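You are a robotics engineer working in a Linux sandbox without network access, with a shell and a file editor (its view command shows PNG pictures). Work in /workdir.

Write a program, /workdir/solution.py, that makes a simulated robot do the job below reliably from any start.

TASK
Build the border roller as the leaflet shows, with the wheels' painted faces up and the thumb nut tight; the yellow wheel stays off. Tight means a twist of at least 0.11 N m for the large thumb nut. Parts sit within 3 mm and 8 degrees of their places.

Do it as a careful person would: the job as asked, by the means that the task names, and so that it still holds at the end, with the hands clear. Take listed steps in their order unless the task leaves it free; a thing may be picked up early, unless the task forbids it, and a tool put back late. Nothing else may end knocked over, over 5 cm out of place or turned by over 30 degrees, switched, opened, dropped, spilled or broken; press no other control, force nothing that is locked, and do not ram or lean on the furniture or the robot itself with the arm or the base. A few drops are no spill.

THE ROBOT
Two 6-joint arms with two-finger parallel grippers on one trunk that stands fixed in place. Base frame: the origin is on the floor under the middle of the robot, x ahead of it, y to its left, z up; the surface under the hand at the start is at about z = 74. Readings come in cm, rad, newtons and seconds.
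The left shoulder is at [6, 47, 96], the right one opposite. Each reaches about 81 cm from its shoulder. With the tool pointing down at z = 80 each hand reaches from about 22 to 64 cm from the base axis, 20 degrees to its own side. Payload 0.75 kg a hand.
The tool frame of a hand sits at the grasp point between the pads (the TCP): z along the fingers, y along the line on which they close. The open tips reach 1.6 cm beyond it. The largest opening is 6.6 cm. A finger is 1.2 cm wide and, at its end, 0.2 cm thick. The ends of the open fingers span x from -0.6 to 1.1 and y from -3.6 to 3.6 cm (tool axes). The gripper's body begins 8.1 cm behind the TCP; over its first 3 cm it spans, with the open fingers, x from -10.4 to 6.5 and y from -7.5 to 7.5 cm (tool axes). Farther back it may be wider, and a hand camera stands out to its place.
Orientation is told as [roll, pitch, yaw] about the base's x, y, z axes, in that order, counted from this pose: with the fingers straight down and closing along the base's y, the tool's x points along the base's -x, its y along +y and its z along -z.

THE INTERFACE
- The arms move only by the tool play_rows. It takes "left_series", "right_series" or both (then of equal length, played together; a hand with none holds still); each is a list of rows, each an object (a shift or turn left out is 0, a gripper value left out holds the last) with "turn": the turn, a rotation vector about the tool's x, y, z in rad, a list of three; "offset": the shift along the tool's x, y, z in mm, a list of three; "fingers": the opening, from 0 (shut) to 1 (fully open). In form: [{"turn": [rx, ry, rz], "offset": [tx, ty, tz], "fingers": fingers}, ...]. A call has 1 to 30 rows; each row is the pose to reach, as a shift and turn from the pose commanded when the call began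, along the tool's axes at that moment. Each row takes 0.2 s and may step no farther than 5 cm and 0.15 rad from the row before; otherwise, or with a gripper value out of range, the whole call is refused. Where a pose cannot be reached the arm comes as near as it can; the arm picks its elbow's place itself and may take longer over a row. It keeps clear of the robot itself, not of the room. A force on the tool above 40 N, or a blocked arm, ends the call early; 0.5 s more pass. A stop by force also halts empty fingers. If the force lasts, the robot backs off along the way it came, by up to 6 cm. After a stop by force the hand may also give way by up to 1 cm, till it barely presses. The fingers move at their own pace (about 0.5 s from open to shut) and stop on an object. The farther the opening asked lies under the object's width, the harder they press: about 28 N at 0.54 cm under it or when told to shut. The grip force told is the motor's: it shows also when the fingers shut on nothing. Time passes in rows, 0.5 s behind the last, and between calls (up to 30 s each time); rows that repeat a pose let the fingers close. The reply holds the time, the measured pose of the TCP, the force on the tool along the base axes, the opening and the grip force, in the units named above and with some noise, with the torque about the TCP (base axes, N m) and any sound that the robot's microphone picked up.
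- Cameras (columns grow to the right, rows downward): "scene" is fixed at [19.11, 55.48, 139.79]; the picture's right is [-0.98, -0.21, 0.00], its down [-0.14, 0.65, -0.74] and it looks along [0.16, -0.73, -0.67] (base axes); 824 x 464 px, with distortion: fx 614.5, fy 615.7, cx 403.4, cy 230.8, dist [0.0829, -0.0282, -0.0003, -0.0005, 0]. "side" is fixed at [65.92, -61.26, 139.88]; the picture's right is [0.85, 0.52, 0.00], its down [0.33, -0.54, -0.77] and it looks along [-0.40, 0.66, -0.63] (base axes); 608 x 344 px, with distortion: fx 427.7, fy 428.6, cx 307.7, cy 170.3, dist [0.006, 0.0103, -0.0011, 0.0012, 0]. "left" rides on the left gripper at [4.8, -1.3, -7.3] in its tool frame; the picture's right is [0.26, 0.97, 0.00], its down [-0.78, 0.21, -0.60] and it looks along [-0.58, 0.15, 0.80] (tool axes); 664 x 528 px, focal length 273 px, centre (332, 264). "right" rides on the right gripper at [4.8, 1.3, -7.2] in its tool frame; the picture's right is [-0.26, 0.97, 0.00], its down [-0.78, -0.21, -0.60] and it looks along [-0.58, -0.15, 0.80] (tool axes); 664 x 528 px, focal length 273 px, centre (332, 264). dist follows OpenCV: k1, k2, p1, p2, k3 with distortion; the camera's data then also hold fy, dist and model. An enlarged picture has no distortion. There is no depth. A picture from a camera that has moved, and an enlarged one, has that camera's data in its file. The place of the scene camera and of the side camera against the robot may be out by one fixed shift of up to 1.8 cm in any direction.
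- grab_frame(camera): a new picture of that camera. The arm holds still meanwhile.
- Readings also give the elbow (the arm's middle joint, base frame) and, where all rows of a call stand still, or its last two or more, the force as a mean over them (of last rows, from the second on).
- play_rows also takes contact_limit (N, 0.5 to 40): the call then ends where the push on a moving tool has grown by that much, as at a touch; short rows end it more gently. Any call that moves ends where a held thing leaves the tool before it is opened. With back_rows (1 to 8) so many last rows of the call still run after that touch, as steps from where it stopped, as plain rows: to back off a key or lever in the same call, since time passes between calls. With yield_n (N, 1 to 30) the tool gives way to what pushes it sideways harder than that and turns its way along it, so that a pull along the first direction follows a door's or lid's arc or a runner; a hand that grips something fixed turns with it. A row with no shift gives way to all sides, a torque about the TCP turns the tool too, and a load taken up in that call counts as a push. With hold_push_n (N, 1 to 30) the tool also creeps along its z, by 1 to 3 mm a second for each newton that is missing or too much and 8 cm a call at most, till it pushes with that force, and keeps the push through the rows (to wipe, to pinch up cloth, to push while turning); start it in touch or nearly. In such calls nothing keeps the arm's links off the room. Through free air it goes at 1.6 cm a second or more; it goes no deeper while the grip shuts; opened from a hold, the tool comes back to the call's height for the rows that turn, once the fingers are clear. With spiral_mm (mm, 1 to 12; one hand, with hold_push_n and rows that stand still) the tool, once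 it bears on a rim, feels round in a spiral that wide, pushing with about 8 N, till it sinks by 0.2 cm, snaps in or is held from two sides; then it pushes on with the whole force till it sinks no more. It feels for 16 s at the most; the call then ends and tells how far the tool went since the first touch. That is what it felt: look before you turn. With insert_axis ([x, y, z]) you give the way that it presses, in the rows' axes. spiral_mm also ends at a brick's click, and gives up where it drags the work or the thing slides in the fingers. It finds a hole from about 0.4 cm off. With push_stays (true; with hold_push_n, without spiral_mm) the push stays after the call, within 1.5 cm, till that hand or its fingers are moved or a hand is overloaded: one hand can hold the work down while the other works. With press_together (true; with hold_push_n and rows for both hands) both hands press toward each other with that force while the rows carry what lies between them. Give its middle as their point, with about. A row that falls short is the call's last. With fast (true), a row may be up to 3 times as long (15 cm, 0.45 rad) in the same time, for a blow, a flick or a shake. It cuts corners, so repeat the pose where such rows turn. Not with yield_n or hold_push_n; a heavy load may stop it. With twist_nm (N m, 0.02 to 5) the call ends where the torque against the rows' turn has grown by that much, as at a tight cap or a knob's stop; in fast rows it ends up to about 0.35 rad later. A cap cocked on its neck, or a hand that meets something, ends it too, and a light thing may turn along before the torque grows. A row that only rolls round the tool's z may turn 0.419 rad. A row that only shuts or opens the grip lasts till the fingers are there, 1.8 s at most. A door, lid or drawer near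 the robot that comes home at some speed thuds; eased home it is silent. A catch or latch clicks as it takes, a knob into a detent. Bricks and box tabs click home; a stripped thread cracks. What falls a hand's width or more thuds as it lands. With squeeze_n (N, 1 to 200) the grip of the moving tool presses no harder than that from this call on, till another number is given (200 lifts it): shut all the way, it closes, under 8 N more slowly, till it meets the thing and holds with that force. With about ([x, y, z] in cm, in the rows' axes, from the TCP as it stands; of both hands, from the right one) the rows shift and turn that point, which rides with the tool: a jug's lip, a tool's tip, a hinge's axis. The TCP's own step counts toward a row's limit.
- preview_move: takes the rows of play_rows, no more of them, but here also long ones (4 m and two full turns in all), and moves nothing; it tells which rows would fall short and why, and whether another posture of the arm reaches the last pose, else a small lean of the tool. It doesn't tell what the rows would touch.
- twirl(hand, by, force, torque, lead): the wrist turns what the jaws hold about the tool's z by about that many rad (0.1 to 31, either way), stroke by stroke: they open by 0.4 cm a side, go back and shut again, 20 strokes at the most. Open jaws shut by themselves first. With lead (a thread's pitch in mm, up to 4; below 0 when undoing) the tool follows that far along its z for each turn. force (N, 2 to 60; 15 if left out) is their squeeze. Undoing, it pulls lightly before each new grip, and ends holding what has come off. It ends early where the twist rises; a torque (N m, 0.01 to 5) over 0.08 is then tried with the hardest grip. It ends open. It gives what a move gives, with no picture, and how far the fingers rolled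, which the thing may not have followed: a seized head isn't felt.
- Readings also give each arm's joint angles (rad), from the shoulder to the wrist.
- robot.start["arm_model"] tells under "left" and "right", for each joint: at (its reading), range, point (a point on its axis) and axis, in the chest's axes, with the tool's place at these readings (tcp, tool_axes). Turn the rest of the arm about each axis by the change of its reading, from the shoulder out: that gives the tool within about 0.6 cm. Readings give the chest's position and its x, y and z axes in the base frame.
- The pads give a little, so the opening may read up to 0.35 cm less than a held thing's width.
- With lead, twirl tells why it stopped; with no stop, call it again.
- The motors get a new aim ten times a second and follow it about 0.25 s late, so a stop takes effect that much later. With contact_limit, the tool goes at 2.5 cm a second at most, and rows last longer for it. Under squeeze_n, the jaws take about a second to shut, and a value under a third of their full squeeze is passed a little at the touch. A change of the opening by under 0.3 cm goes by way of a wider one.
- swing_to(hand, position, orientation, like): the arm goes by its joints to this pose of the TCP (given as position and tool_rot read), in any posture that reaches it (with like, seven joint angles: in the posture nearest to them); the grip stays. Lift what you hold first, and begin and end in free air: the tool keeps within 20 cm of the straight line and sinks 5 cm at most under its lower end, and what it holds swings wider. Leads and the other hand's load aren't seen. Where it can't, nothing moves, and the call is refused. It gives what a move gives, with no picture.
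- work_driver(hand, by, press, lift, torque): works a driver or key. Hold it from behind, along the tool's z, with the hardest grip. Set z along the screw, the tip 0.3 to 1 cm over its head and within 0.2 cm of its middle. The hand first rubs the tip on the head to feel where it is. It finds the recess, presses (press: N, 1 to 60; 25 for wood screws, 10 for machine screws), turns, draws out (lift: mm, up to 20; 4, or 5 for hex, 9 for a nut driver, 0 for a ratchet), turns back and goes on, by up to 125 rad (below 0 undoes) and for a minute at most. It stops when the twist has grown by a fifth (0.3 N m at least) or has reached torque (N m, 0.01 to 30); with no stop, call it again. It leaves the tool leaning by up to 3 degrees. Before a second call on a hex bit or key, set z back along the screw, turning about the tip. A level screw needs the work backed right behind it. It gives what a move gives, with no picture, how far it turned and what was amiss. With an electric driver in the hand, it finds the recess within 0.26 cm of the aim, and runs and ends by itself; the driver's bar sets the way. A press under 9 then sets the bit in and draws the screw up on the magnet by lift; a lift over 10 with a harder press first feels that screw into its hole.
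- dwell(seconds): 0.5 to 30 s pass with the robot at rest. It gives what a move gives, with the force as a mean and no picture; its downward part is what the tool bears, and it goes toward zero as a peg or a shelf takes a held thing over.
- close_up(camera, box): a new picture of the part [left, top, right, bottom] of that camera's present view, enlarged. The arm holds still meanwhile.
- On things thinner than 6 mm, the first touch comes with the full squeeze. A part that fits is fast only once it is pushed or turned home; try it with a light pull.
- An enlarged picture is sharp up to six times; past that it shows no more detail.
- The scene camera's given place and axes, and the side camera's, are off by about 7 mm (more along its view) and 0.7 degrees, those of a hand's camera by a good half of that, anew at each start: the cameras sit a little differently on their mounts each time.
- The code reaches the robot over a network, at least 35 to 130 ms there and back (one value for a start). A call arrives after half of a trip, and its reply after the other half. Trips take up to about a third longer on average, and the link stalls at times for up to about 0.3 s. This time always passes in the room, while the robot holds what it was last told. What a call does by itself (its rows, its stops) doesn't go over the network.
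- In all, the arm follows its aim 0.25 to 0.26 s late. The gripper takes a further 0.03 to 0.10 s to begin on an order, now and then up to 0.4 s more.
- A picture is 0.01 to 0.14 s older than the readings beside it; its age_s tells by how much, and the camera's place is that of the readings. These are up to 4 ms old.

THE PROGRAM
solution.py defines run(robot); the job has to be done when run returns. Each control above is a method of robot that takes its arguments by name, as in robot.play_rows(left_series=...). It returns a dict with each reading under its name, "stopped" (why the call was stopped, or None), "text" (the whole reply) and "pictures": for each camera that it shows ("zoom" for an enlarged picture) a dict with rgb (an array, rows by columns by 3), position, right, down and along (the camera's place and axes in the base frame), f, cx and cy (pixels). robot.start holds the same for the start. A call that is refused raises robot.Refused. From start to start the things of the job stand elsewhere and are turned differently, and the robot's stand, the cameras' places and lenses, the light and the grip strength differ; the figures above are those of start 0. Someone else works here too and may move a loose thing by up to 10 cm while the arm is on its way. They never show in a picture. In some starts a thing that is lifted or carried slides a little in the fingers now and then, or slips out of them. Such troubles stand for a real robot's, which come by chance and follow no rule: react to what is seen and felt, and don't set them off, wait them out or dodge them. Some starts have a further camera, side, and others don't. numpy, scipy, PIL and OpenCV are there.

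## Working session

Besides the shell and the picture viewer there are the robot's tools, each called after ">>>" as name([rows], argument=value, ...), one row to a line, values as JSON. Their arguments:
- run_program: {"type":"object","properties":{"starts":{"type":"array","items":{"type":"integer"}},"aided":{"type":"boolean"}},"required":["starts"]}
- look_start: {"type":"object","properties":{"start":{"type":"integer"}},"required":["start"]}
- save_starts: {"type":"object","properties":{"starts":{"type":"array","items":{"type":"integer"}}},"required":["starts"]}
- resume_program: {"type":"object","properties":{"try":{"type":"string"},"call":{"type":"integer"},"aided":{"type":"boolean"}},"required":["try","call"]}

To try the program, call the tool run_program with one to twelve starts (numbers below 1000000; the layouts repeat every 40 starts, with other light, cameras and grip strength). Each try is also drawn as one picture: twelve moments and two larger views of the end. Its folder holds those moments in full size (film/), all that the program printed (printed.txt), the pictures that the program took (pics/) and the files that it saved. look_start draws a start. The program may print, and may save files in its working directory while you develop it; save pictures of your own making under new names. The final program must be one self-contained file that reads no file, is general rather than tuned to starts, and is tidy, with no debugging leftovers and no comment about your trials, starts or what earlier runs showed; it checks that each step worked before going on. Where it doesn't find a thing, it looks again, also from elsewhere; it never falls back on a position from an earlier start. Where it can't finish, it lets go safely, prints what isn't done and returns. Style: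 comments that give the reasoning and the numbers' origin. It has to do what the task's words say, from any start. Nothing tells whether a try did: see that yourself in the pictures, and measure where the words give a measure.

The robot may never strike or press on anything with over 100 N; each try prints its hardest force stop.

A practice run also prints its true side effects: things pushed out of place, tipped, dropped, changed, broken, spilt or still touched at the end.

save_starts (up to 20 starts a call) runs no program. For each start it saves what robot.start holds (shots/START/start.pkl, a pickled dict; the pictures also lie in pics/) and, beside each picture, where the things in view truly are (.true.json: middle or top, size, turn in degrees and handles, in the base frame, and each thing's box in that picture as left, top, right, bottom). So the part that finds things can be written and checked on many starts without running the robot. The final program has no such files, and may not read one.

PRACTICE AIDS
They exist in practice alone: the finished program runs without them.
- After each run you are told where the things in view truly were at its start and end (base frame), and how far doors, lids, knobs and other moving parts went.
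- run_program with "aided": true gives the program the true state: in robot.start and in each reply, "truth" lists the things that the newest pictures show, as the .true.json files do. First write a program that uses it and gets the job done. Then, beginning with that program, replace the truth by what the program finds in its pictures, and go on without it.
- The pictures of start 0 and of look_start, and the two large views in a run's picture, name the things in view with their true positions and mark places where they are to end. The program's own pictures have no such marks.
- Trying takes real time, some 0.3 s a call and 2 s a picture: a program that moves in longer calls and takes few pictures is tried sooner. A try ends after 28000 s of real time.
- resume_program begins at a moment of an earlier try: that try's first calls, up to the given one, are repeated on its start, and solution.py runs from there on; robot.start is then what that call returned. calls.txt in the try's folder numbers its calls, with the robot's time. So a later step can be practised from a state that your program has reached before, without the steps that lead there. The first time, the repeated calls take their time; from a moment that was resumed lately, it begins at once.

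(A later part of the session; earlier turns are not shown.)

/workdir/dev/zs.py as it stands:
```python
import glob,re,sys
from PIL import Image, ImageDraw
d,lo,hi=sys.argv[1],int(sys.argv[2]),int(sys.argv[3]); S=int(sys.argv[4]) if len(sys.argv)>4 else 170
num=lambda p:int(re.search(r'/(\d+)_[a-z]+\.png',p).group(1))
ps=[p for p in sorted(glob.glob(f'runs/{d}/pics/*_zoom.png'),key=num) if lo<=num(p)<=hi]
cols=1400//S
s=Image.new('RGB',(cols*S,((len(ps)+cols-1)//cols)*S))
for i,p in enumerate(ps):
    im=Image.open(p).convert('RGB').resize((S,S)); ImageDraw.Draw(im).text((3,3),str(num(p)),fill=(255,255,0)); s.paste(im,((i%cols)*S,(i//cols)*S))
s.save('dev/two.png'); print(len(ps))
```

```bash
cd /workdir; cat src/e_job.py
```

```text
# ---------------------------------------------------------------- the job

# Survey poses of the left hand (x, y, height above the table, yaw, lean), mirrored for the
# right. Together they see all that the arms reach, and they differ enough in every joint to
# tell the joint offsets apart.
SURVEY = [(32, 20, 30, 0.0, -0.35), (46, 22, 28, 0.0, -0.3), (42, 12, 21, 1.6, -0.15),
          (36, 3, 20, -0.3, 0.15), (28, 20, 20, -1.0, 0.0), (46, 12, 20, -2.0, -0.2),
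          (44, 8, 19, -3.0, -0.35), (30, 22, 22, -2.8, -0.2)]
PARK = (27, 30, 32)
ATTEMPTS = 12

# The nut drops 0.45 cm over the tip before the thread begins, and runs down 0.6 cm more at
# 1 mm a turn. The wrist rolls 3.05 rad either way, so eight strokes do.
NUT_LEAD_IN = 0.45
NUT_SEATED = stack_height(len(ORDER)) + 0.1    # its top; it bears on the axle's shoulder
NUT_GRIP = FINGER_TIP - 0.9                    # the TCP over its top: the tips stay 0.5 cm off the wheel
STROKE = 2.6
# The twist read includes about 0.05 N m of the wrist's friction and as much of noise, so
# TWIST_ENOUGH, read twice running, leaves a margin over the 0.11 N m asked. The turning goes
# on to TWIST_AIM unless the fingers slip on the knurl, and never past TWIST_MOST.
TWIST_ENOUGH, TWIST_AIM, TWIST_MOST = 0.22, 0.28, 0.38

Load = namedtuple("Load", "arm thing hold R")    # a thing in the hand, and how it was picked


def grip(arm, shape, **options):
    """Shuts the fingers, waiting again if they are late, and checks what they hold. The pads
    give by up to 0.35 cm. A thing whose rims were not seen may be caught any way round."""
    for _ in range(3):
        arm.jaws(0, **options)
        if arm.width < 2 * shape.radius + 0.1:
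            break
    say("  grip", arm.width) #DEV
    if not (2 * shape.radius - 0.6 if shape.rims else 0.4) < arm.width < 2 * shape.radius + 0.3:
        raise Setback("the fingers did not close on the part")


def draw_back(R):
    """A camera that leans by over 12 degrees would look past what is straight below it, so
    for a look the hand draws back by this much for each cm of its height."""
    return min(0, R[2, 0] + 0.2) * heading(yaw_of(R))


class Job(Planner):
    def __init__(self, robot):
        super().__init__([Arm(robot, "left"), Arm(robot, "right")])
        self.robot = robot
        self.busy = list(self.arms)     # the arms that are not parked
        self.holder = None              # the arm that holds the handle
        self.load = None
        self.sightings = []
        self.leads = []                 # where the next part may be if it has tumbled
        self.surveys = 0
        self.tight = False

    # ---- getting about

    def rise(self, arm):
        if flat_distance(above(arm.p, 3), arm.p) > 0 and arm.p[2] < TABLE + 5:
            arm.move(above(arm.p, 3))
        lack = TABLE + TRAVEL_HEIGHT + FINGER_TIP - arm.p[2]
        if lack > 1:
            arm.move(arm.p + lack * UP)

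    def park(self, arm):
        self.rise(arm)
        p = at((PARK[0], arm.sign * PARK[1]), PARK[2])
        arm.travel(p, attitude(arm.outward(p)))
        self.busy.remove(arm)

    def go_over(self, arm, p, R, opening=None):
        """Brings the hand over p at the travel height, or to p if that is higher."""
        other = self.other_arm(arm)
        if other in self.busy and other is not self.holder:
            self.park(other)
        if arm not in self.busy:
            self.busy.append(arm)
        self.rise(arm)
        if not arm.anchored:
            arm.anchor()
        arm.travel(above(p, max(0, TABLE + TRAVEL_HEIGHT + FINGER_TIP - p[2])), R, opening)

    @contextmanager
    def trying(self, arm, p, R):
        """Notes the pose of a step that goes wrong, so that another is preferred next time."""
        try:
            yield
        except Setback:
            self.room.failed.append((arm, p, R))
            raise

    # ---- looking

    def survey(self):
        """Looks the table over with both hands, calibrates them and finds the things. The
        poses shift from one survey to the next."""
        views, shift = [], self.surveys % 3
        self.surveys += 1
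        for arm in self.arms:
            for x, y, height, yaw, lean in SURVEY:
                p = at((x - 2 * shift, arm.sign * (y + 3 * shift)), height + 2 * shift)
                self.go_over(arm, p, attitude(arm.sign * (yaw + 0.2 * shift), lean), OPENING)
                views.append(arm.look())
            if arm.clear is None:
                learn_camera(arm, views[-len(SURVEY):])
        pickle.dump((self.robot.start, [(v.arm.side, v.q, dict(rgb=v.raw, f=v.f, cx=v.middle[0], cy=v.middle[1])) for v in views]), open(f"survey{self.surveys}.pkl", "wb")) #DEV
        loose = [kind for kind in PAINTS if kind not in ORDER[:self.built]]
        seen = []
        for find in (lambda: find_wheels(views, loose), lambda: find_small_parts(views, plan_view(views))):
            new = find()
            self.sightings = calibrate(self.arms, self.sightings + new)
            seen += [s for s in new if any(s is kept for kept in self.sightings)]
            for view in views:
                view.update()
        plan = plan_view(views)
        handle = find_handle(views, plan)
        self.leads = find_leads(views, plan, ORDER[self.built]) if self.built < len(ORDER) else []
        for view in views:
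            view.raw = view.rgb = None    # later calibrations need only their poses
        if handle is None:
            raise Setback("the handle is not to be seen")
        self.handle = handle
        self.parts = [part for part in dict.fromkeys(s.thing for s in seen)
                      if flat_distance(part.p, handle.p) > HEAD.radius]
        self.room = self.room or Room(plan, self.others())
        self.room.widen(self.others())
        say("survey", [(t.kind, t.p[:2].round(1).tolist()) for t in self.others()], np.degrees(self.handle.way).round(), find_handle.score, round(calibrate.rms, 2), [round(float(v), 1) for v in list(vars(self.room).values())[2:]]) #DEV
        for a in self.arms: say("  errors", a.errors[:6] * 57.3, a.errors[6:9] * 10, a.errors[9:] * 57.3) #DEV

    def missing(self):
        """The parts still to go on that were not found on the table."""
        return list((Counter(ORDER[self.built:]) - Counter(part.kind for part in self.parts)).elements())

    def lacks_next(self):
        return self.built < len(ORDER) and all(part.kind != ORDER[self.built] for part in self.parts)

    def take_stock(self, wary=False):
        """Surveys, twice if a part does not show. After a mishap the next part may have got
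        onto the axle or have tumbled, and the nut may have come off."""
        for _ in range(2):
            self.survey()
            if any(part.kind == "nut" for part in self.parts):
                self.built = min(self.built, ORDER.index("nut"))
            if wary and self.built < len(ORDER):
                self.search(ORDER[self.built])
            if not self.missing():
                break

    def search(self, kind):
        """Looks closely at the parts of that kind, and if one is lacking, at the axle and the
        leads. If it is lacking still, the survey is believed after all."""
        surveyed = [part for part in self.parts if part.kind == kind]
        for part in surveyed:
            self.parts.remove(part)
            self.examine(kind, part.p)
        if kind in self.missing():
            costs = np.array([self.look_costs(arm, self.handle.p) for arm in self.arms])
            side, yaw = cheapest(costs)
            if costs.min() < IMPOSSIBLE and self.next_is_on(self.arms[side], ATTITUDES[0, yaw]):
                self.built += 1
                return
        leads = [p for p in self.leads if self.room.is_new(kind, p, self.others())]
        say("  leads", [p[:2].round(1).tolist() for p in leads]) #DEV
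        for point in leads[:6]:
            if kind in self.missing():
                self.examine(kind, point)
        if kind in self.missing():
            self.parts += [part for part in surveyed if not self.knows(part)]

    def knows(self, part):
        """Whether a part is noted at its place. Two parts' middles are at least 1.4 cm apart."""
        return any(flat_distance(part.p, other.p) < 1.2 for other in self.parts)

    def examine(self, kind, point):
        """Looks down on the point. Notes and returns the part that lies there, if any."""
        cost, arm, p, R = self.overhead(point)
        if cost >= IMPOSSIBLE:
            return None
        self.go_over(arm, p, R, OPENING)
        part = find_lying(arm.look(at(point, 1), SHAPES[kind].radius + 4), kind, point)
        say("  examined", kind, point[:2], "->", part and (part.p[:2], part.lie, np.degrees(part.way).round())) #DEV
        if part and not self.knows(part):
            self.parts.append(part)
            self.room.widen([part])
            return part
        return None

    def find_part(self, arm, part, reach):
        """Looks whether the part is still within `reach` of its place, and notes where."""
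        centre = arm.look(part.p, part.shape.radius + reach + 0.5).locate(part, reach)
        if centre is None:
            raise Setback(f"the {part.kind} part is not where or as it was")
        part.p = centre

    def find_work(self, view, reach):
        """Finds the handle by the widest face that shows from above: the last wheel's, or
        else the handle's head."""
        count = self.built // 2 * 2
        expected = at(self.handle.p, stack_height(count))
        centre, _, match = view.fit(STACKED_WHEEL if count else HEAD, expected, reach)
        say("  work", 10 * (centre - expected)[:2], round(match, 2)) #DEV
        if match < 0.42:
            raise Setback("the handle is not where it was")
        self.handle.p = at(centre, AXLE.height)

    def look_down(self, arm, R):
        """A view straight down the axle, with the tool upright at the yaw of R."""
        R = attitude(yaw_of(R))
        p = self.handle.p - R @ view_offset(arm)
        self.go_over(arm, p + UP, R)
        arm.move(p, R)
        return arm.look(self.handle.p, 3.0)

    def find_tip(self, arm, R):
        """The axle's tip is small, so the work under it is found first."""
        view = self.look_down(arm, R)
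        with self.trying(arm, arm.p, arm.R):
            self.find_work(view, 1.5)
            tip, _, match = view.fit(AXLE, self.handle.p, 0.3)
            say("  tip", 10 * (tip - self.handle.p)[:2], round(match, 2)) #DEV
            if match < 0.3:
                raise Setback("the axle's tip is not to be seen")
        self.handle.p = tip

    def next_is_on(self, arm, R):
        """Whether the next part sits round the axle at its height, a wheel with its paint up.
        From above, the height shows only in the size, to about 0.3 cm."""
        kind = ORDER[self.built]
        expected = at(self.handle.p, NUT_SEATED + 0.4 if kind == "nut" else stack_height(self.built + 1))
        view = self.look_down(arm, R)
        centre, match = view.fit_level(STACKED[kind], expected, 0.8)
        say("  on?", kind, 10 * (centre - expected), round(match, 2), view.kind_at(SHAPES[kind], centre)) #DEV
        return match > 0.4 and view.kind_at(SHAPES[kind], centre) == kind

    def find_in_hand(self, arm, shape, expected):
        """The middle of the held part's top face and its axis, in the tool's frame."""
        centre, axis = arm.p + arm.R @ expected[0], arm.R @ expected[1]
        view = arm.look(centre, shape.radius + 0.9)
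        # Edges behind the part can lead a wide search astray, so a narrow one competes with it.
        fits = [view.fit(shape, centre, 0.7 * share, 0.6 * share, 0.3 * share, axis) for share in (0.15, 0.45, 1)]
        centre, axis, match = max(fits, key=lambda fit: fit[2])
        found = arm.R.T @ (centre - arm.p), arm.R.T @ axis
        say("  in hand", 10 * (found[0] - expected[0]), 57.3 * (found[1] - expected[1]), round(match, 2), "at", found[0], "w", arm.width) #DEV
        if match < 0.5:
            raise Setback("the part does not sit well in the fingers")
        self.load = self.load._replace(hold=found)
        return found

    def find_way(self, arm):
        """Looks across the handle's far end, 2.8 cm wide, for its heading."""
        step = np.radians(0.5)
        turns = step * np.arange(-40, 41)
        points = at(self.handle.p, 1.2) + np.linspace(12, 16, 9)[:, None, None] * heading(self.handle.way + turns)
        brown = np.median(hue_distance(arm.look().sample(points), BROWN), axis=0) < 0.2
        say("  way", "".join(".#"[int(b)] for b in brown), np.degrees(turns[brown].mean())) #DEV
        # The floor beyond the table's edge is brown too: the stretch nearest the middle counts.
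        stretches = ndimage.label(brown)[0]
        across = turns[stretches == stretches[np.argmin(np.abs(turns) + ~brown)]]
        if not 2 < step * len(across) * HOLD_AT < 4:
            raise Setback("the handle's far end is not where it was")
        self.handle.way += across.mean()

    def find_nut(self, arm, height, reach):
        """The middle of the nut's top, on the axle. The work gives a little in the hand that
        holds it, so its place is noted anew."""
        expected = at(self.handle.p, height)
        top, match = arm.look(expected, NUT.radius + reach + 0.4).fit_level(NUT, expected, reach)
        say("  nut", 10 * (top - at(self.handle.p, NUT_SEATED)), round(match, 2)) #DEV
        if match < 0.5:
            raise Setback("the nut is not on the axle")
        self.handle.p = at(top, AXLE.height)
        return top

    # ---- handling

    def close_on(self, arm, shape, p, R):
        """Comes down to p in ever shorter steps, each of which corrects the last, and grips."""
        for height in (1.8, 0.7):
            arm.move(above(p, height), R)
        arm.settle(p, R)
        say("  closing", 10 * (arm.p - p)) #DEV
        if np.linalg.norm(arm.p - p) > 0.5:
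            raise Setback("the fingers do not get to the part")
        grip(arm, shape)

    def approach(self, arm, thing, R):
        """Comes down over the thing with open fingers, finding it from afar and from near."""
        offset, back = grip_offset(thing.shape, R), draw_back(R)
        self.go_over(arm, thing.p + offset + TRAVEL_HEIGHT * back, R, jaw_opening(thing.shape))
        if thing is self.handle:
            self.find_work(arm.look(at(thing.p, stack_height(self.built)), 5.0), 2.0)
            arm.move(thing.p + offset + 5.5 * UP + AXLE.height * back, R)
            self.find_work(arm.look(at(thing.p, stack_height(self.built)), 3.5), 0.8)
        elif not thing.shape.rims:    # it has just been examined
            self.go_over(arm, thing.p + offset, R)
            arm.move(above(thing.p + offset, 4.5), R)
        else:
            self.find_part(arm, thing, 2.0)
            if back.any():
                self.go_over(arm, thing.p + offset, R)
            arm.move(above(thing.p + offset, 3.5), R)
            self.find_part(arm, thing, 0.8)

    def pick(self, arm, thing, R):
        """Grips the thing. Returns its hold: its top's middle and its axis in the tool's frame."""
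        say("PICK", thing.kind, thing.p[:2], arm.side, np.degrees(yaw_of(R)).round(), np.degrees(np.arcsin(-R[2, 0])).round()) #DEV
        offset = grip_offset(thing.shape, R)
        with self.trying(arm, thing.p + offset, R):
            self.approach(arm, thing, R)
            # The robot keeps off its platform by its own readings, which are some millimetres
            # out. Right next to it, the 1.2 cm wide fingers may have to grip off the middle.
            for shy in (0, 0.15, 0.3):
                p = thing.p + offset + (shy, 0, 0)
                if arm.reaches(p - (0.1, 0, 0), R):
                    break
                say("  shy", shy) #DEV
            else:
                raise Setback(f"the fingers cannot get at the {thing.kind} part")
            self.close_on(arm, thing.shape, p, R)
        self.load = Load(arm, thing, (arm.R.T @ (thing.p - arm.p), arm.R.T @ UP), R)
        return self.load.hold

    def upright(self, hold, R):
        """The tool axes nearest to R with which the held part stands upright."""
        return rot(np.cross(R @ hold[1], UP)) @ R

    def bring(self, arm, hold, top, R, **options):
        """Moves the held thing's top to that point. Returns how far it is off."""
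        arm.move(top - R @ hold[0], R, **options)
        return arm.p + arm.R @ hold[0] - top

    def let_go(self, arm):
        self.load = None
        arm.jaws(arm.width + 1.8)
        self.rise(arm)

    def set_down(self, spot, R):
        """Sets the load down. The handle travels low, but over the parts even when the arm sags."""
        arm, thing, hold, _ = self.load
        top = at(spot, thing.shape.height)
        if thing is self.handle:
            self.bring(arm, hold, at(arm.p + arm.R @ hold[0], AXLE.height + 4.5), arm.R, pace=1.0)
            self.bring(arm, hold, top + 4.5 * UP, R, pace=1.5)
        else:
            self.go_over(arm, top - R @ hold[0], R)
        R = self.upright(hold, R)
        for height in (3.5, 2.6, 1.7, 0.8, -0.1):
            miss = self.bring(arm, hold, above(top, height), R, learn=height > 0)
            say("    lower", height, 10 * miss) #DEV
            if thing is self.handle and miss[2] > 0.6:    # its axle has slid down in the fingers
                break
        say("  set down", 10 * miss) #DEV
        thing.p = at(top + miss, thing.shape.height)
        self.let_go(arm)

    def shift(self, carry):
        """Takes the handle or a part to another spot on the table."""
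        say("SHIFT to", carry.spot[:2], np.degrees(wrap(yaw_of(carry.put_R) - yaw_of(carry.pick_R))).round(), "cost", round(carry.cost)) #DEV
        self.pick(carry.arm, carry.thing, carry.pick_R)
        self.set_down(carry.spot, carry.put_R)
        if carry.thing.lie != "upright":
            self.look_after(carry)

    def look_after(self, carry):
        """Looks how a tumbled part lies after the carry. On its edge, its top face is on the
        side that the hand has turned it to."""
        part = carry.thing
        self.parts.remove(part)
        found = self.examine(part.kind, carry.spot)
        if found is None:
            raise Setback(f"the {part.kind} part did not stay where it was put")
        top = carry.put_R @ carry.pick_R.T @ (-UP if part.lie == "flipped" else heading(part.way))
        if found.lie == "on edge" and heading(found.way) @ top < -0.5:
            found.way += np.pi

    def tip(self, carry):
        """Stands a part on its edge or lays it down, and looks how it lies then."""
        say("TIP to", carry.spot - TABLE * UP, np.degrees(yaw_of(carry.put_R)).round(), carry.put_R[2], "cost", round(carry.cost)) #DEV
        arm, part, R = carry.arm, carry.thing, carry.put_R
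        top, up = self.pick(arm, part, carry.pick_R)
        if arm.width < 2 * part.shape.radius - 0.6:
            raise Setback(f"the {part.kind} part has turned in the fingers")
        p = carry.spot - R @ (top - part.shape.height / 2 * up)
        self.go_over(arm, p, R)
        for height in (2.0, 0.8, 0):
            arm.move(above(p, height), R, learn=height > 0)
        say("  tipped", 10 * (arm.p - p)) #DEV
        self.let_go(arm)
        self.look_after(carry)

    def enter(self, R):
        """Brings the load's hole over the axle's tip and lowers it. Returns the tool's axes
        if it went on, and None if it came to rest on the tip."""
        arm, part, hold, _ = self.load
        self.find_tip(arm, R)
        entry = self.handle.p + part.shape.height * UP
        self.bring(arm, hold, entry + 2.2 * UP, self.upright(hold, R))
        hold = self.find_in_hand(arm, part.shape, hold)
        R = self.upright(hold, R)
        for height in (1.3, 0.8, 0.4):
            self.bring(arm, hold, entry + height * UP, R)
        say("  aimed", 10 * (arm.p + arm.R @ hold[0] - entry - height * UP)) #DEV
        for depth in (0.0, 0.3, 0.6) if part.kind == "nut" else (0.5, 1.0):
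            self.bring(arm, hold, entry - depth * UP, R, pace=0.5, learn=False)
        # A part that rests on the tip holds the hand up, or else gives way in the fingers.
        hold = self.find_in_hand(arm, PIERCED_SPACER if part.kind == "spacer" else part.shape, hold)
        sunk = entry[2] - (arm.p + arm.R @ hold[0])[2]
        say("    sunk", round(10 * sunk, 1)) #DEV
        return R if sunk > (NUT_LEAD_IN if part.kind == "nut" else depth) / 2 else None

    def thread(self, carry):
        """Puts a part on the axle: a ring down to the stack, the nut down to the thread."""
        say("THREAD cost", round(carry.cost), np.degrees(yaw_of(carry.put_R)).round()) #DEV
        arm, part = carry.arm, carry.thing
        hold = self.pick(arm, part, carry.pick_R)
        self.rise(arm)
        self.find_in_hand(arm, part.shape, hold)
        for _ in range(3):
            R = self.enter(carry.put_R)
            if R is not None:
                break
        else:
            raise Setback(f"the {part.kind} part does not go over the axle")
        hold, self.load = self.load.hold, None      # the axle holds it now
        if part.kind != "nut":
            seat = at(self.handle.p, stack_height(self.built + 1) + 0.2)
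            for depth, pace in ((1.8, 0.5), (2.6, 0.5), (AXLE.height, 1.5)):
                top = np.maximum(self.handle.p + (part.shape.height - depth) * UP, seat)
                miss = self.bring(arm, hold, top, R, pace=pace, learn=False)
                say("    down", 10 * miss) #DEV
                if miss[2] > 0.7 or top[2] == seat[2]:
                    break
        self.let_go(arm)
        self.parts.remove(part)
        if not self.next_is_on(arm, R):
            raise Setback(f"the {part.kind} part is not on the axle")
        self.built += 1

    def hold_handle(self, arm):
        """Grips the handle's far end, so that the work cannot turn along with the nut."""
        handle = self.handle
        lean = self.hold_costs(arm, handle.p, handle.way).argmin()
        say("HOLD", arm.side, np.degrees(HOLD_LEANS[lean])) #DEV
        p, R = (values[lean] for values in hold_poses(handle.p, handle.way))
        self.go_over(arm, p + TRAVEL_HEIGHT * draw_back(R), R, OPENING)
        self.find_way(arm)
        p, R = (values[lean] for values in hold_poses(handle.p, handle.way))
        self.go_over(arm, p, R)
        arm.move(p + 4 * UP, R)
        self.close_on(arm, GRIP, p, R)
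        arm.relax()
        self.holder = arm

    def reach_nut(self, arm):
        """Comes down from free air until the open fingers stand round the nut."""
        R = attitude(arm.outward(self.handle.p) + STROKE)
        self.go_over(arm, self.handle.p, R, jaw_opening(NUT))
        top = self.find_nut(arm, NUT_SEATED + 0.3, 1.2)
        for height in (2.5, 1.0, 0.3):
            arm.move(top + (NUT_GRIP + height) * UP, R)
        return top

    def grip_nut(self, arm, top, squeeze):
        """Rolls the open fingers back and grips the nut afresh. Returns where its top is."""
        arm.relax()
        arm.roll_to(-STROKE, 0.4)
        top = self.find_nut(arm, top[2] - TABLE, 0.6)
        arm.settle(top + NUT_GRIP * UP, attitude(yaw_of(arm.R)))
        say("   moved", 10 * (arm.p - top - NUT_GRIP * UP)) #DEV
        arm.relax()
        grip(arm, NUT, squeeze_n=squeeze)
        return top

    def run_down(self, arm):
        """Turns the nut stroke by stroke until the twist rises. The grip is light, but firm
        enough for twice the twist that ends the stroke."""
        top = self.reach_nut(arm)
        for _ in range(12):
            last, top = top, self.grip_nut(arm, top, 20)
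            if top[2] > last[2] - 0.03 and top[2] - TABLE > NUT_SEATED + 0.3:
                # The thread has not taken yet: bear on it with a few newtons.
                arm.move(arm.p - 0.15 * UP, learn=False)
            free = arm.roll_to(STROKE, 0.3, twist_nm=0.1)
            if arm.width < NUT.radius:
                raise Setback("the fingers slipped off the nut")
            arm.jaws(jaw_opening(NUT))
            if not free:
                return
        raise Setback("the nut does not run down")

    def tighten(self, arm):
        """Turns the nut in small steps with the hardest grip. Returns whether it is tight."""
        top = self.grip_nut(arm, self.reach_nut(arm), 200)
        twists = [0.0, 0.0]
        if top[2] - TABLE < NUT_SEATED + 0.4:
            for step in range(1, 25):
                if not arm.roll_to(-STROKE + 0.03 * step, 0.1):
                    break
                twists.append(arm.twist)
                if (twists[-1] > TWIST_MOST or min(twists[-2:]) > TWIST_AIM
                        or sum(twist > TWIST_ENOUGH for twist in twists) > 5):
                    break
        arm.jaws(jaw_opening(NUT))
        say("  TWIST", max(map(min, twists, twists[1:])), twists) #DEV
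        return twists[-1] > TWIST_MOST or max(map(min, twists, twists[1:])) > TWIST_ENOUGH

    def screw(self):
        """One hand holds the handle while the other runs the nut down and tightens it."""
        costs = self.screw_costs(self.handle.p, self.handle.way)
        if costs.min() >= IMPOSSIBLE:
            raise Trouble("the handle lies where it cannot be held while the nut is turned")
        arm = self.arms[costs.argmin()]
        say("SCREW", arm.side, costs) #DEV
        self.hold_handle(self.other_arm(arm))
        for _ in range(4):
            self.run_down(arm)
            self.tight = self.tighten(arm)
            if self.tight:
                return
        raise Setback("the nut does not come tight")

    def free_hands(self):
        """Puts a load back where it was picked, lets go of all else, and gets the hands into free air."""
        if self.load and self.load.arm.width > 0.3:
            self.set_down(self.load.thing.p, self.load.R)
        self.load = None
        for arm in sorted(self.busy, key=lambda arm: arm is self.holder):
            arm.jaws(arm.width + 1.8, squeeze_n=200)
            self.rise(arm)
            arm.anchor()
            if self.holder:
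                self.park(arm)
        self.holder = None

    def build(self):
        """From wherever the work stands to its end."""
        self.take_stock(wary=self.surveys > 0)
        for _ in range(3):
            carry = self.handle_carry() if stack_height(self.built) < AXLE.tips else None
            if carry is None:
                break
            self.shift(carry)
            self.take_stock()    # the handle may have turned in the grip, or brushed a part
        relays = 0
        while self.built < len(ORDER):
            if self.lacks_next():
                self.take_stock(wary=True)
                if self.lacks_next():
                    raise Trouble(f"the {ORDER[self.built]} part is not to be seen")
                continue
            carry = self.next_carry()
            if carry.cost >= IMPOSSIBLE or relays > 7:
                raise Trouble(f"the {carry.thing.kind} part cannot be brought to the axle")
            if carry.spot is None:
                self.thread(carry)
                relays = 0
            else:
                (self.tip if carry.tips else self.shift)(carry)
                relays += 1
        self.screw()


def run(robot):
    job = Job(robot)
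    for _ in range(ATTEMPTS):
        try:
            job.free_hands()
            job.build()
            break
        except (Setback, robot.Refused, ValueError) as setback:    # the last: a search that comes up empty
            print(f"Looking again: {setback}.")
            say("SETBACK", setback) #DEV
        except Trouble as trouble:
            print(f"Giving up: {trouble}.")
            say("TROUBLE", trouble) #DEV
            break
    for _ in range(3):
        try:
            job.free_hands()
            for arm in list(job.busy):
                job.park(arm)
            break
        except (Setback, Trouble, robot.Refused) as setback:
            print(f"While clearing the hands: {setback}.")
    if job.tight:
        print("The roller is built and its nut is tight.")
    else:
        steps = [f"putting on the {kind} part" for kind in ORDER[job.built:]] + ["tightening the nut"]
        print(f"Not done: {', '.join(steps)}.")
```

```bash
cd /workdir; python3 dev/zs.py 044_start320 0 2000 140; cat src/d_plan.py
```

```text
48


# ---------------------------------------------------------------- room to move

ARM_LENGTH = 60.6       # shoulder to wrist, from the arm model
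REACH = 59.3            # the elbow is never quite straight
EASY_REACH = 55.5       # beyond this the elbow grows hard to set finely
TRAVEL_HEIGHT = 13.5    # of the fingertips: over the axle (10.3) and the globe segments (10.9)
PLATFORM = 17.5, 10.5   # the front edge and the height of the robot's platform, as preview_move keeps them
YAWS = np.radians(np.arange(-180, 180, 15))
LEANS = np.radians([0, 10, 15, 20, 25, 30, 35, 40, -10, -20, -28])
ATTITUDES = attitude(YAWS, LEANS[:, None])

# The underside of the gripper's body, from the task's figures, then the hand camera and the wrist.
BODY = np.array([(x, y, -8.1) for x in np.linspace(-10.4, 6.5, 8) for y in np.linspace(-7.5, 7.5, 7)
                 if x > -6 or abs(y) < 3]
                + [(x, y, -6.6) for x in (3.5, 6.3) for y in (-2.8, 0, 2.8)]
                + [(x, 0, -13) for x in (-10.4, 6.5)]
                + [(x, y, -19) for x, y in ((5, 0), (-5, 0), (0, 5), (0, -5))])
# The least and the wanted room, and the weight of its lack.
BODY_GAP, FINGER_GAP, PLATFORM_GAP = (0.3, 2.5, 2), (-0.2, 1.0, 10), (-1.0, 1.1, 30)
IMPOSSIBLE = 1000.0


def shortfall(gap, least, wanted, weight):
    """The cost of having less room than wanted."""
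    return weight * np.maximum(wanted - gap, 0) ** 2 + IMPOSSIBLE * (gap < least)


def stack_gap(points, tip):
    """From points to the stack under the axle's tip. A touch would topple it, so it counts
    as 1 cm wider than its wheels."""
    offset = points - tip
    return np.maximum(np.hypot(offset[..., 0], offset[..., 1]) - WHEEL.radius - 1, offset[..., 2])


def platform_gap(points):
    """From points to the robot's platform. Below 4 cm its front recedes, as preview_move shows."""
    x, height = points[..., 0], points[..., 2] - TABLE
    return np.maximum(x - PLATFORM[0] + 0.4 * np.maximum(4 - height, 0), height - PLATFORM[1])


def above(p, height):
    """The point that much above p. Next to the platform the first 3 cm slant out from under it."""
    return p + (min(1, height / 3) * max(0, PLATFORM[0] + 3.5 - p[0]), 0, height)


def placed(points, p, R):
    """Points of the tool, at its poses p and R."""
    return p[..., None, :] + points @ np.swapaxes(R, -1, -2)


def wrist_bend(wrist, R):
    """The least angle between forearm and tool as the wrist rises from there (counted from the
    shoulder). Upper arm and forearm are equally long. Straight or bent upwards, the wrist would whirl."""
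    out = heading(np.arctan2(wrist[..., 1], wrist[..., 0]))
    forearm = (np.arctan2(wrist[..., 2], (wrist * out).sum(-1))
               + np.arcsin(np.minimum(1, np.linalg.norm(wrist, axis=-1) / ARM_LENGTH)))
    tool = np.arctan2((R[..., 2] * out).sum(-1), -R[..., 2, 2])
    return np.hypot(forearm - tool, np.cross(out, R[..., 2])[..., 2]) * (forearm > tool)


def finger_points(opening):
    """The outer edges of the fingers, which widen from their tips to the body. The slopes
    are those at which preview_move lets them near the platform."""
    return np.array([(x, side * (opening / 2 + 0.3 + 0.4 * back), FINGER_TIP - back) for back in (0, 1.6, 3.5, 5.5, 7.5)
                     for x in (-0.6 - 0.36 * back, 1.1 + 0.26 * back) for side in (-1, 1)])


def jaw_opening(shape):
    """0.8 cm of air on each side of the thing, as far as the jaws go."""
    return min(OPENING, 2 * shape.radius + 1.6)


def grip_offset(shape, R):
    """From the middle of a thing's top face to the TCP that grips it with these tool axes.
    The tips' lowest corner stays clear of what the thing stands on. A round thing would be
    squeezed out at a pad's edge."""
    sine, cosine = np.abs(R[..., 2, 0]), -R[..., 2, 2]
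    crossing = shape.tips + 0.6 * sine + shape.bite
    along = shape.bite / cosine - FINGER_TIP
    return (crossing - shape.height)[..., None] * UP + along[..., None] * R[..., 2] - PAD_MIDDLE * R[..., 0]


class Room:
    """What stands round the work, as far as the hands can meet it."""

    def __init__(self, plan, things):
        self.first_plan = plan
        self.failed = []    # arm, place and tool axes of the steps that went wrong
        x, y = GRID[:, 0, 0], GRID[0, :, 1]
        places = np.vstack([(thing.p, thing.end) for thing in things])
        # The leaflet's white foot is not surely told from the mat, so it is taken to begin
        # right behind the farthest thing. The drying board is the wood to the right.
        self.leaflet = places[:, 0].max() + 4
        wood = (hue_distance(plan, BOARD) < 0.3).sum(0) * CELL > 15
        right_end = places[:, 1].min()
        self.board = min(right_end - 3, 1 + max(y[wood & (y < right_end)], default=right_end))
        mat = (hue_distance(plan, GREY) < 0.15) & (plan.mean(2) > 0.6)
        self.left = y[mat[(x > places[:, 0].min()) & (x < self.leaflet)].mean(0) > 0.6].max()
        self.near = max(PLATFORM[0], x[mat[:, (y > self.board) & (y < self.left)].mean(1) > 0.6].min())

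    def widen(self, things):
        """Where a thing has since been pushed or has rolled, there is room."""
        for thing in things:
            self.leaflet = max(self.leaflet, thing.p[0] + thing.shape.radius + 1)
            self.board = min(self.board, thing.p[1] - thing.shape.radius - 1)

    def is_new(self, kind, point, things):
        """Whether a spot of that kind's colour is neither a known thing nor, off the mat, part
        of what has stood there all along."""
        spots = stands_out(kind, self.first_plan, ground_of(self.first_plan))
        there = spots[np.linalg.norm(GRID - point, axis=-1) < SHAPES[kind].radius].mean() > 0.15
        return (self.clearance(point + UP, []) > -3 and (self.free(point, []) > 0 or not there)
                and all(line_distance(point, thing.p, thing.end) > thing.shape.radius + 0.5 for thing in things))

    def clearance(self, points, things):
        """How far points are from things and surroundings, the table aside. Leaflet and globe
        segments lean away by 36 and 13 degrees."""
        x, y, height = points[..., 0], points[..., 1], points[..., 2] - TABLE
        gaps = [(self.leaflet - x) * 0.81 + height * 0.59,
                np.maximum(y - self.board + 0.23 * height, height - 11.5),
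                platform_gap(points)]
        for thing in things:
            away = line_distance(points, thing.p, thing.end)
            if thing.kind == "handle":
                gaps += [np.maximum(away - GRIP.radius, height - GRIP.height), stack_gap(points, thing.p)]
            else:
                gaps.append(np.maximum(away - thing.shape.radius, height - thing.shape.height))
        return np.min(gaps, axis=0)

    def free(self, points, things):
        """How far points on the table are from the things and from the mat's edge."""
        x, y = points[..., 0], points[..., 1]
        gaps = [x - self.near, self.leaflet - x, y - self.board, self.left - y]
        for thing in things:
            radius = WHEEL.radius if thing.kind == "handle" else thing.shape.radius
            gaps.append(line_distance(points, thing.p, thing.end) - radius)
        return np.min(gaps, axis=0)

    def cost(self, arm, p, R, opening, things):
        """How awkward poses are: a stretched arm, a rolled or straight wrist, little room for
        the hand, or a failure there before. It includes rising from there to the travel height."""
        wrist = p - WRIST * R[..., 2] - arm.shoulder
        raised = wrist + (TABLE + TRAVEL_HEIGHT + FINGER_TIP - p[..., 2:]) * UP
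        stretch = np.maximum(np.linalg.norm(wrist, axis=-1), np.linalg.norm(raised, axis=-1))
        roll = np.abs(arm.roll(p, R))
        body = placed(BODY, p, R)
        body_gap = np.minimum(self.clearance(body, things), body[..., 2] - TABLE + 0.5).min(-1)
        finger_gap = self.clearance(placed(finger_points(opening), p, R), things).min(-1)
        # The robot keeps room for wide open jaws by its own readings, which are up to 1 cm out.
        kept_gap = platform_gap(placed(finger_points(OPENING + 3), p, R)).min(-1)
        # The trace of one set of axes in the other is over 2.9 where they differ by under 18 degrees.
        failures = sum((np.linalg.norm(p - failed_p, axis=-1) < 3) & ((R * failed_R).sum((-1, -2)) > 2.9)
                       for failed_arm, failed_p, failed_R in self.failed if failed_arm is arm)
        return (shortfall(REACH - stretch, 0, REACH - EASY_REACH, 1) + 0.3 * roll ** 2 + IMPOSSIBLE * (roll > 2.85)
                + shortfall(wrist_bend(wrist, R), 0, 0.3, 300) + shortfall(body_gap, *BODY_GAP)
                + shortfall(finger_gap, *FINGER_GAP) + shortfall(kept_gap, *PLATFORM_GAP) + 8 * failures)

    def grips(self, arm, shape, tops, things, R=ATTITUDES):
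        """The cost of gripping a shape whose top is at `tops`, by lean and yaw."""
        if tops.ndim > 1:
            return np.array([self.grips(arm, shape, top, things, R) for top in tops])
        return self.cost(arm, tops + grip_offset(shape, R), R, jaw_opening(shape), things)


# ---------------------------------------------------------------- choosing what to do

ORDER = ["spacer", "blue", "spacer", "green", "spacer", "red", "nut"]    # from the leaflet

HOLD_AT = 14.5          # how far from the axle the second hand holds the handle
HOLD_LEANS = np.radians([20, 28, 36, -20, -28])
ARMS_APART = 19.0       # the gripper's body spans 10.4 to one side and 7.5 to the others

# In the units of Room.cost: leaning the tool, and each extra carry.
LEAN_COST = (np.degrees(LEANS[:, None]) / 10) ** 2
CARRY_COST = 12.0

# The hand leans from -40 to about 58 degrees before it meets the table, so a part is turned over
# in two steps, by way of its edge. These are the leans before and after a step. To stand, the
# part needs a right angle; from its edge it settles flat if 25 degrees are left.
RIGHT_ANGLES = np.radians([(-39, 51), (-32, 58), (51, -39)])
LAYINGS = np.vstack([RIGHT_ANGLES, np.radians([(-24, 51), (-12, 53), (26, -39)])])

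# A thing, the arm and the tool axes to pick it up and to put it on. Without a spot it goes on the axle.
Carry = namedtuple("Carry", "cost thing arm pick_R put_R spot tips", defaults=[None, False])


def stack_height(count):
    return HEAD.height + sum(SHAPES[kind].height for kind in ORDER[:count])


def cheapest(costs):
    return np.unravel_index(np.argmin(costs), costs.shape)


def view_offset(arm):
    """Where the axle's tip lies in the tool's frame when the camera looks straight down on
    it: well clear of a wheel in the fingers, and 2.5 cm beyond their tips."""
    return np.array([4.3, -1.2 * arm.sign, FINGER_TIP + 2.5])


def hold_poses(tips, ways):
    """The poses in which a hand can hold the handle's far end, leaning away from the axle."""
    ways = np.asarray(ways)[..., None]
    R = attitude(ways + np.pi * (HOLD_LEANS > 0), HOLD_LEANS)
    return at(tips, GRIP.height)[..., None, :] + HOLD_AT * heading(ways) + grip_offset(GRIP, R), R


class Planner:
    """Knows where the things are, and weighs the ways of building."""

    def __init__(self, arms):
        self.arms = arms
        self.parts, self.handle, self.room = [], None, None    # parts: those lying on the table
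        self.built = 0                                         # how much of ORDER is on the axle

    def others(self, *without):
        return [thing for thing in self.parts + [self.handle] if thing not in without]

    def other_arm(self, arm):
        return self.arms[arm is self.arms[0]]

    def spots(self, radius, things):
        """Points 2 cm apart where a thing of that radius has room on the mat."""
        points = GRID[::10, ::10].reshape(-1, 3)
        return points[self.room.free(points, things) > radius]

    def look_costs(self, arm, tips):
        """Of looking straight down on the axle, by yaw."""
        R = ATTITUDES[0]
        return self.room.cost(arm, tips[..., None, :] - R @ view_offset(arm), R, 0, [])

    def reach_costs(self, arm, tips):
        """Of working on the axle's tip with the tool upright."""
        grips = self.room.grips(arm, NUT, tips, [], ATTITUDES[:1])[..., 0, :]
        return np.maximum(self.look_costs(arm, tips), grips).min(-1)

    def hold_costs(self, arm, tips, ways):
        """Of holding the handle, by lean, while the other arm works at the axle."""
        p, R = hold_poses(tips, ways)
        costs = self.room.cost(arm, p, R, jaw_opening(GRIP), [part for part in self.parts if part.kind not in ORDER])
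        wrist, tips = p - WRIST * R[..., 2], tips[..., None, :]
        gaps = line_distance(tips, wrist, arm.shoulder), line_distance(wrist, tips, self.other_arm(arm).shoulder)
        return costs + shortfall(np.minimum(*gaps), ARMS_APART, ARMS_APART + 4, 0.2)

    def screw_costs(self, tips, ways):
        """Of tightening the nut with the left and with the right arm."""
        return np.array([self.reach_costs(arm, tips) + self.hold_costs(self.other_arm(arm), tips, ways).min(-1)
                         for arm in self.arms])

    def crowding(self, part, tips):
        """The cost of picking the part when the axle stands at `tips`."""
        things = self.others(part, self.handle)
        costs = np.min([self.room.grips(arm, part.shape, part.p, things) for arm in self.arms], axis=0) + LEAN_COST
        best = np.unravel_index(np.argsort(costs, axis=None)[:80], costs.shape)
        R = ATTITUDES[best]
        p = part.p + grip_offset(part.shape, R)
        body, fingers = (stack_gap(placed(points, p, R), tips[:, None, None]).min(-1)
                         for points in (BODY, finger_points(jaw_opening(part.shape))))
        return (costs[best] + shortfall(body, *BODY_GAP) + shortfall(fingers, *FINGER_GAP)).min(-1)

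    def route_costs(self, arm, part, tops):
        """Of picking the part at `tops`, and of putting it on the axle, each by lean and yaw.
        The part has to stay level, so the lean is the same for both."""
        picks = self.room.grips(arm, part.shape, tops, self.others(part))
        seat = at(self.handle.p, stack_height(self.built + 1))
        puts = self.room.grips(arm, part.shape, seat, self.others(part, self.handle))
        return picks + LEAN_COST, np.maximum(puts, self.look_costs(arm, self.handle.p)) + LEAN_COST

    def direct(self, arm, part):
        picks, puts = self.route_costs(arm, part, part.p)
        costs = picks.min(1) + puts.min(1)
        lean = costs.argmin()
        pick, put = picks[lean].argmin(), puts[lean].argmin()
        return Carry(costs[lean], part, arm, ATTITUDES[lean, pick], ATTITUDES[lean, put])

    def landings(self, part, room):
        """The spots nearest the handle that leave that much room round the part."""
        spots = self.spots(part.shape.radius + room, self.others(part))
        return spots[np.argsort(np.linalg.norm(spots - self.handle.p, axis=1))[:120]]

    def releases(self, arm, part, spots, things, before, after):
        """A part that has been tipped from one lean to the other is let go with itself, or else
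        the fingers, just off the table. Returns its middle by spot, and the cost by spot and yaw."""
        flat, opening = SHAPES[part.kind], jaw_opening(part.shape)
        R, puts = attitude(0.0, before), attitude(YAWS, after)
        to_tcp = puts @ R.T @ (grip_offset(part.shape, R) + part.shape.height / 2 * UP)
        left = np.pi / 2 - abs(after - before)
        depth = flat.radius if part.lie == "flipped" else flat.radius * np.sin(left) + flat.height / 2 * np.cos(left)
        middles = at(spots, 0.1 + max(depth, -placed(finger_points(opening), to_tcp, puts)[..., 2].min()))
        return middles, 10 * left + self.room.cost(arm, middles[:, None] + to_tcp, puts, opening, things)

    def laying_costs(self, part, spots):
        """Of laying the part down if it stood on its edge at the spots, by the heading of its top face."""
        edge, things, costs = Thing(part.kind, part.p, lie="on edge"), self.others(part), []
        for arm in self.arms:
            for before, after in LAYINGS:
                R = attitude(YAWS + np.pi * (after < before), before)
                costs.append(self.room.grips(arm, edge.shape, at(spots, edge.shape.height), things, R)
                             + self.releases(arm, edge, spots, things, before, after)[1].min())
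        return np.min(costs, axis=0)

    def tippings(self, part):
        """Ways to tip a part about the line on which the jaws close: onto its edge, where it
        can be laid down from, or from its edge with the top face up."""
        things, spots, flipped = self.others(part), self.landings(part, 3), part.lie == "flipped"
        onward = self.laying_costs(part, spots) if flipped else np.zeros((1, len(YAWS)))
        onward = onward + 0.05 * np.linalg.norm(spots - self.handle.p, axis=1)[:, None]
        for arm in self.arms:
            for before, after in RIGHT_ANGLES if flipped else LAYINGS:
                back = after < before
                picks = attitude(YAWS if flipped else [part.way + np.pi * back], before)
                costs = self.room.grips(arm, part.shape, part.p, things, picks)
                middles, puts = self.releases(arm, part, spots, things, before, after)
                totals = costs.min() + puts + np.roll(onward, back * len(YAWS) // 2, axis=1)
                spot, yaw = cheapest(totals)
                yield Carry(totals.min(), part, arm, picks[costs.argmin()], attitude(YAWS[yaw], after),
                            middles[spot], tips=True)

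    def relays(self, part):
        """For each arm, the best way to set the part down where it can be taken to the axle,
        or else be turned over."""
        things, spots = self.others(part), at(self.landings(part, 1.5), part.shape.height)
        pick_Rs, aslant = attitude(part.way + YAWS, LEANS[:, None]), 0
        if part.lie == "upright":
            routes = [self.route_costs(arm, part, spots) for arm in self.arms]
            onward = np.min([(picks.min(-1) + puts.min(-1)).min(-1) for picks, puts in routes], axis=0)[:, None]
        elif part.lie == "on edge":    # it keeps its heading only if gripped squarely
            onward, aslant = self.laying_costs(part, spots), np.abs(np.sin(2 * YAWS)) > 0.1
        else:
            onward = 2 * self.laying_costs(part, spots).min(1, keepdims=True)    # there are two steps to come
        onward = onward + np.zeros_like(YAWS) + CARRY_COST + 0.05 * np.linalg.norm(spots - part.p, axis=1)[:, None]
        # The part's new heading is the yaw of the put less that of the pick against its old one.
        steps = np.arange(len(YAWS))
        onward = onward[:, (steps - steps[:, None] + len(YAWS) // 2) % len(YAWS)]
        for arm in self.arms:
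            picks = self.room.grips(arm, part.shape, part.p, things, pick_Rs) + LEAN_COST + IMPOSSIBLE * aslant
            puts = self.room.grips(arm, part.shape, spots, things)
            costs = onward[:, None] + picks[:, :, None] + puts[:, :, None]
            spot, lean, pick, put = cheapest(costs)
            yield Carry(costs.min(), part, arm, pick_Rs[lean, pick], ATTITUDES[lean, put], spots[spot])

    def overhead(self, point):
        """How a hand camera gets to look down on the point, the fingertips over the travel height.
        The point has to lie 10 degrees ahead of the fingers' direction. So the fingers lean back
        for a look straight down, and only what is too far off for that is seen at a slant."""
        height, slants = TRAVEL_HEIGHT + 10, np.maximum(LEANS + np.radians(10), 0)[:, None]
        cameras = at(point, height) - height * np.tan(slants)[..., None] * heading(YAWS)
        places = [cameras - ATTITUDES @ arm.mount_p for arm in self.arms]
        costs = 100 * slants + [self.room.cost(arm, p, ATTITUDES, OPENING, []) for arm, p in zip(self.arms, places)]
        side, lean, yaw = cheapest(costs)
        return costs.min(), self.arms[side], places[side][lean, yaw], ATTITUDES[lean, yaw]

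    def next_carry(self):
        parts = [part for part in self.parts if part.kind == ORDER[self.built]]
        tumbled = [part for part in parts if part.lie != "upright"]
        if tumbled:
            parts = tumbled[:1]
            options = [] if parts[0].lie == "askew" else list(self.tippings(*parts))
        else:
            options = [self.direct(arm, part) for part in parts for arm in self.arms]
        if not any(option.cost < CARRY_COST for option in options):
            options += [option for part in parts for option in self.relays(part)]
        return min(options, key=lambda option: option.cost)

    def handle_carry(self):
        """The handle is best built on where both arms reach the axle from above and one
        can hold its far end. Returns how to get it there, or None if it may stay."""
        handle, room, parts = self.handle, self.room, self.parts
        spots = self.spots(HEAD.radius + 1, parts)
        near = [np.linalg.norm(spots - at(arm.shoulder, 0), axis=1) for arm in self.arms]
        tips = np.vstack([handle.p, at(spots[np.argsort(np.max(near, axis=0))[:160]], AXLE.height)])
        steps = np.arange(-8, 9)                     # turns of up to 120 degrees, in steps of YAWS
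        turns = steps * (YAWS[1] - YAWS[0])
        ways = handle.way + turns

        # About half of the parts need a relay for each arm that does not reach the axle.
        costs = self.screw_costs(tips[:, None], ways).min(0)
        for arm in self.arms:
            costs += (len(ORDER) - self.built) / 2 * np.minimum(self.reach_costs(arm, tips), CARRY_COST)[:, None]
        costs += sum(self.crowding(part, tips) for part in parts if part.kind in ORDER)[:, None]
        costs += shortfall(tips[:, :1] - PLATFORM[0], 0, 8, 1)    # room for the open fingers at the lowest wheel
        stay = costs[0, steps == 0][0]

        def outlines(share):
            """The handle's middle line at that share of its way, by station and turn."""
            heads = at(handle.p + share * (tips - handle.p), HEAD.height)
            lengths = np.linspace(0, HANDLE_LENGTH - GRIP.radius, 9)[:, None]
            return heads[:, None, None] + lengths * heading(handle.way + share * turns)[:, None]

        costs += shortfall(room.free(outlines(1), parts).min(-1) - HEAD.radius, 0.5, 2, 3)
        for share in (0.25, 0.5, 0.75):
            costs += IMPOSSIBLE * (room.clearance(outlines(share), []).min(-1) < HEAD.radius)
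        costs += CARRY_COST + 0.05 * np.linalg.norm(tips - handle.p, axis=1)[:, None] + turns ** 2

        # Its weight makes the handle pivot between the pads and trail its far end, unless
        # the jaws close along it, to within about 30 degrees.
        askew = 200 * np.maximum(np.abs(np.cos(YAWS - handle.way)) - 0.35, 0) ** 2
        options = []
        for arm in self.arms:
            picks = room.grips(arm, AXLE, handle.p, []) + LEAN_COST + askew
            puts = room.grips(arm, AXLE, tips, [])
            total = costs[..., None, None] + picks + np.stack([np.roll(puts, -step, -1) for step in steps], 1)
            tip, turn, lean, yaw = cheapest(total)
            R = ATTITUDES[lean, yaw]
            options.append(Carry(total.min(), handle, arm, R, rot(turns[turn] * UP) @ R, tips[tip]))
        best = min(options, key=lambda option: option.cost)
        self.stay = stay #DEV
        return best if best.cost < stay else None
```

View /workdir/dev/two.png

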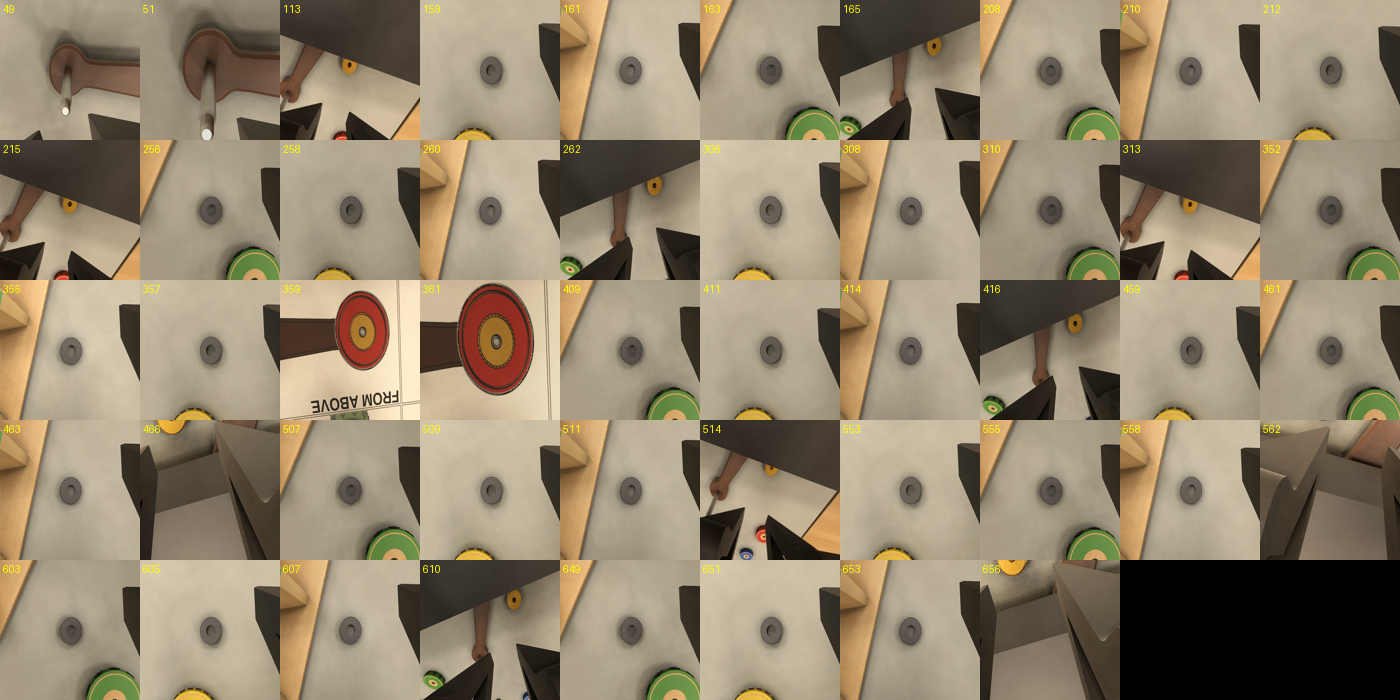

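>>> save_starts(starts=[320])

```text
shots/320: start.pkl, pics/000_scene.true.json, pics/000_right.true.json, pics/000_left.true.json, pics/000_side.true.json
```

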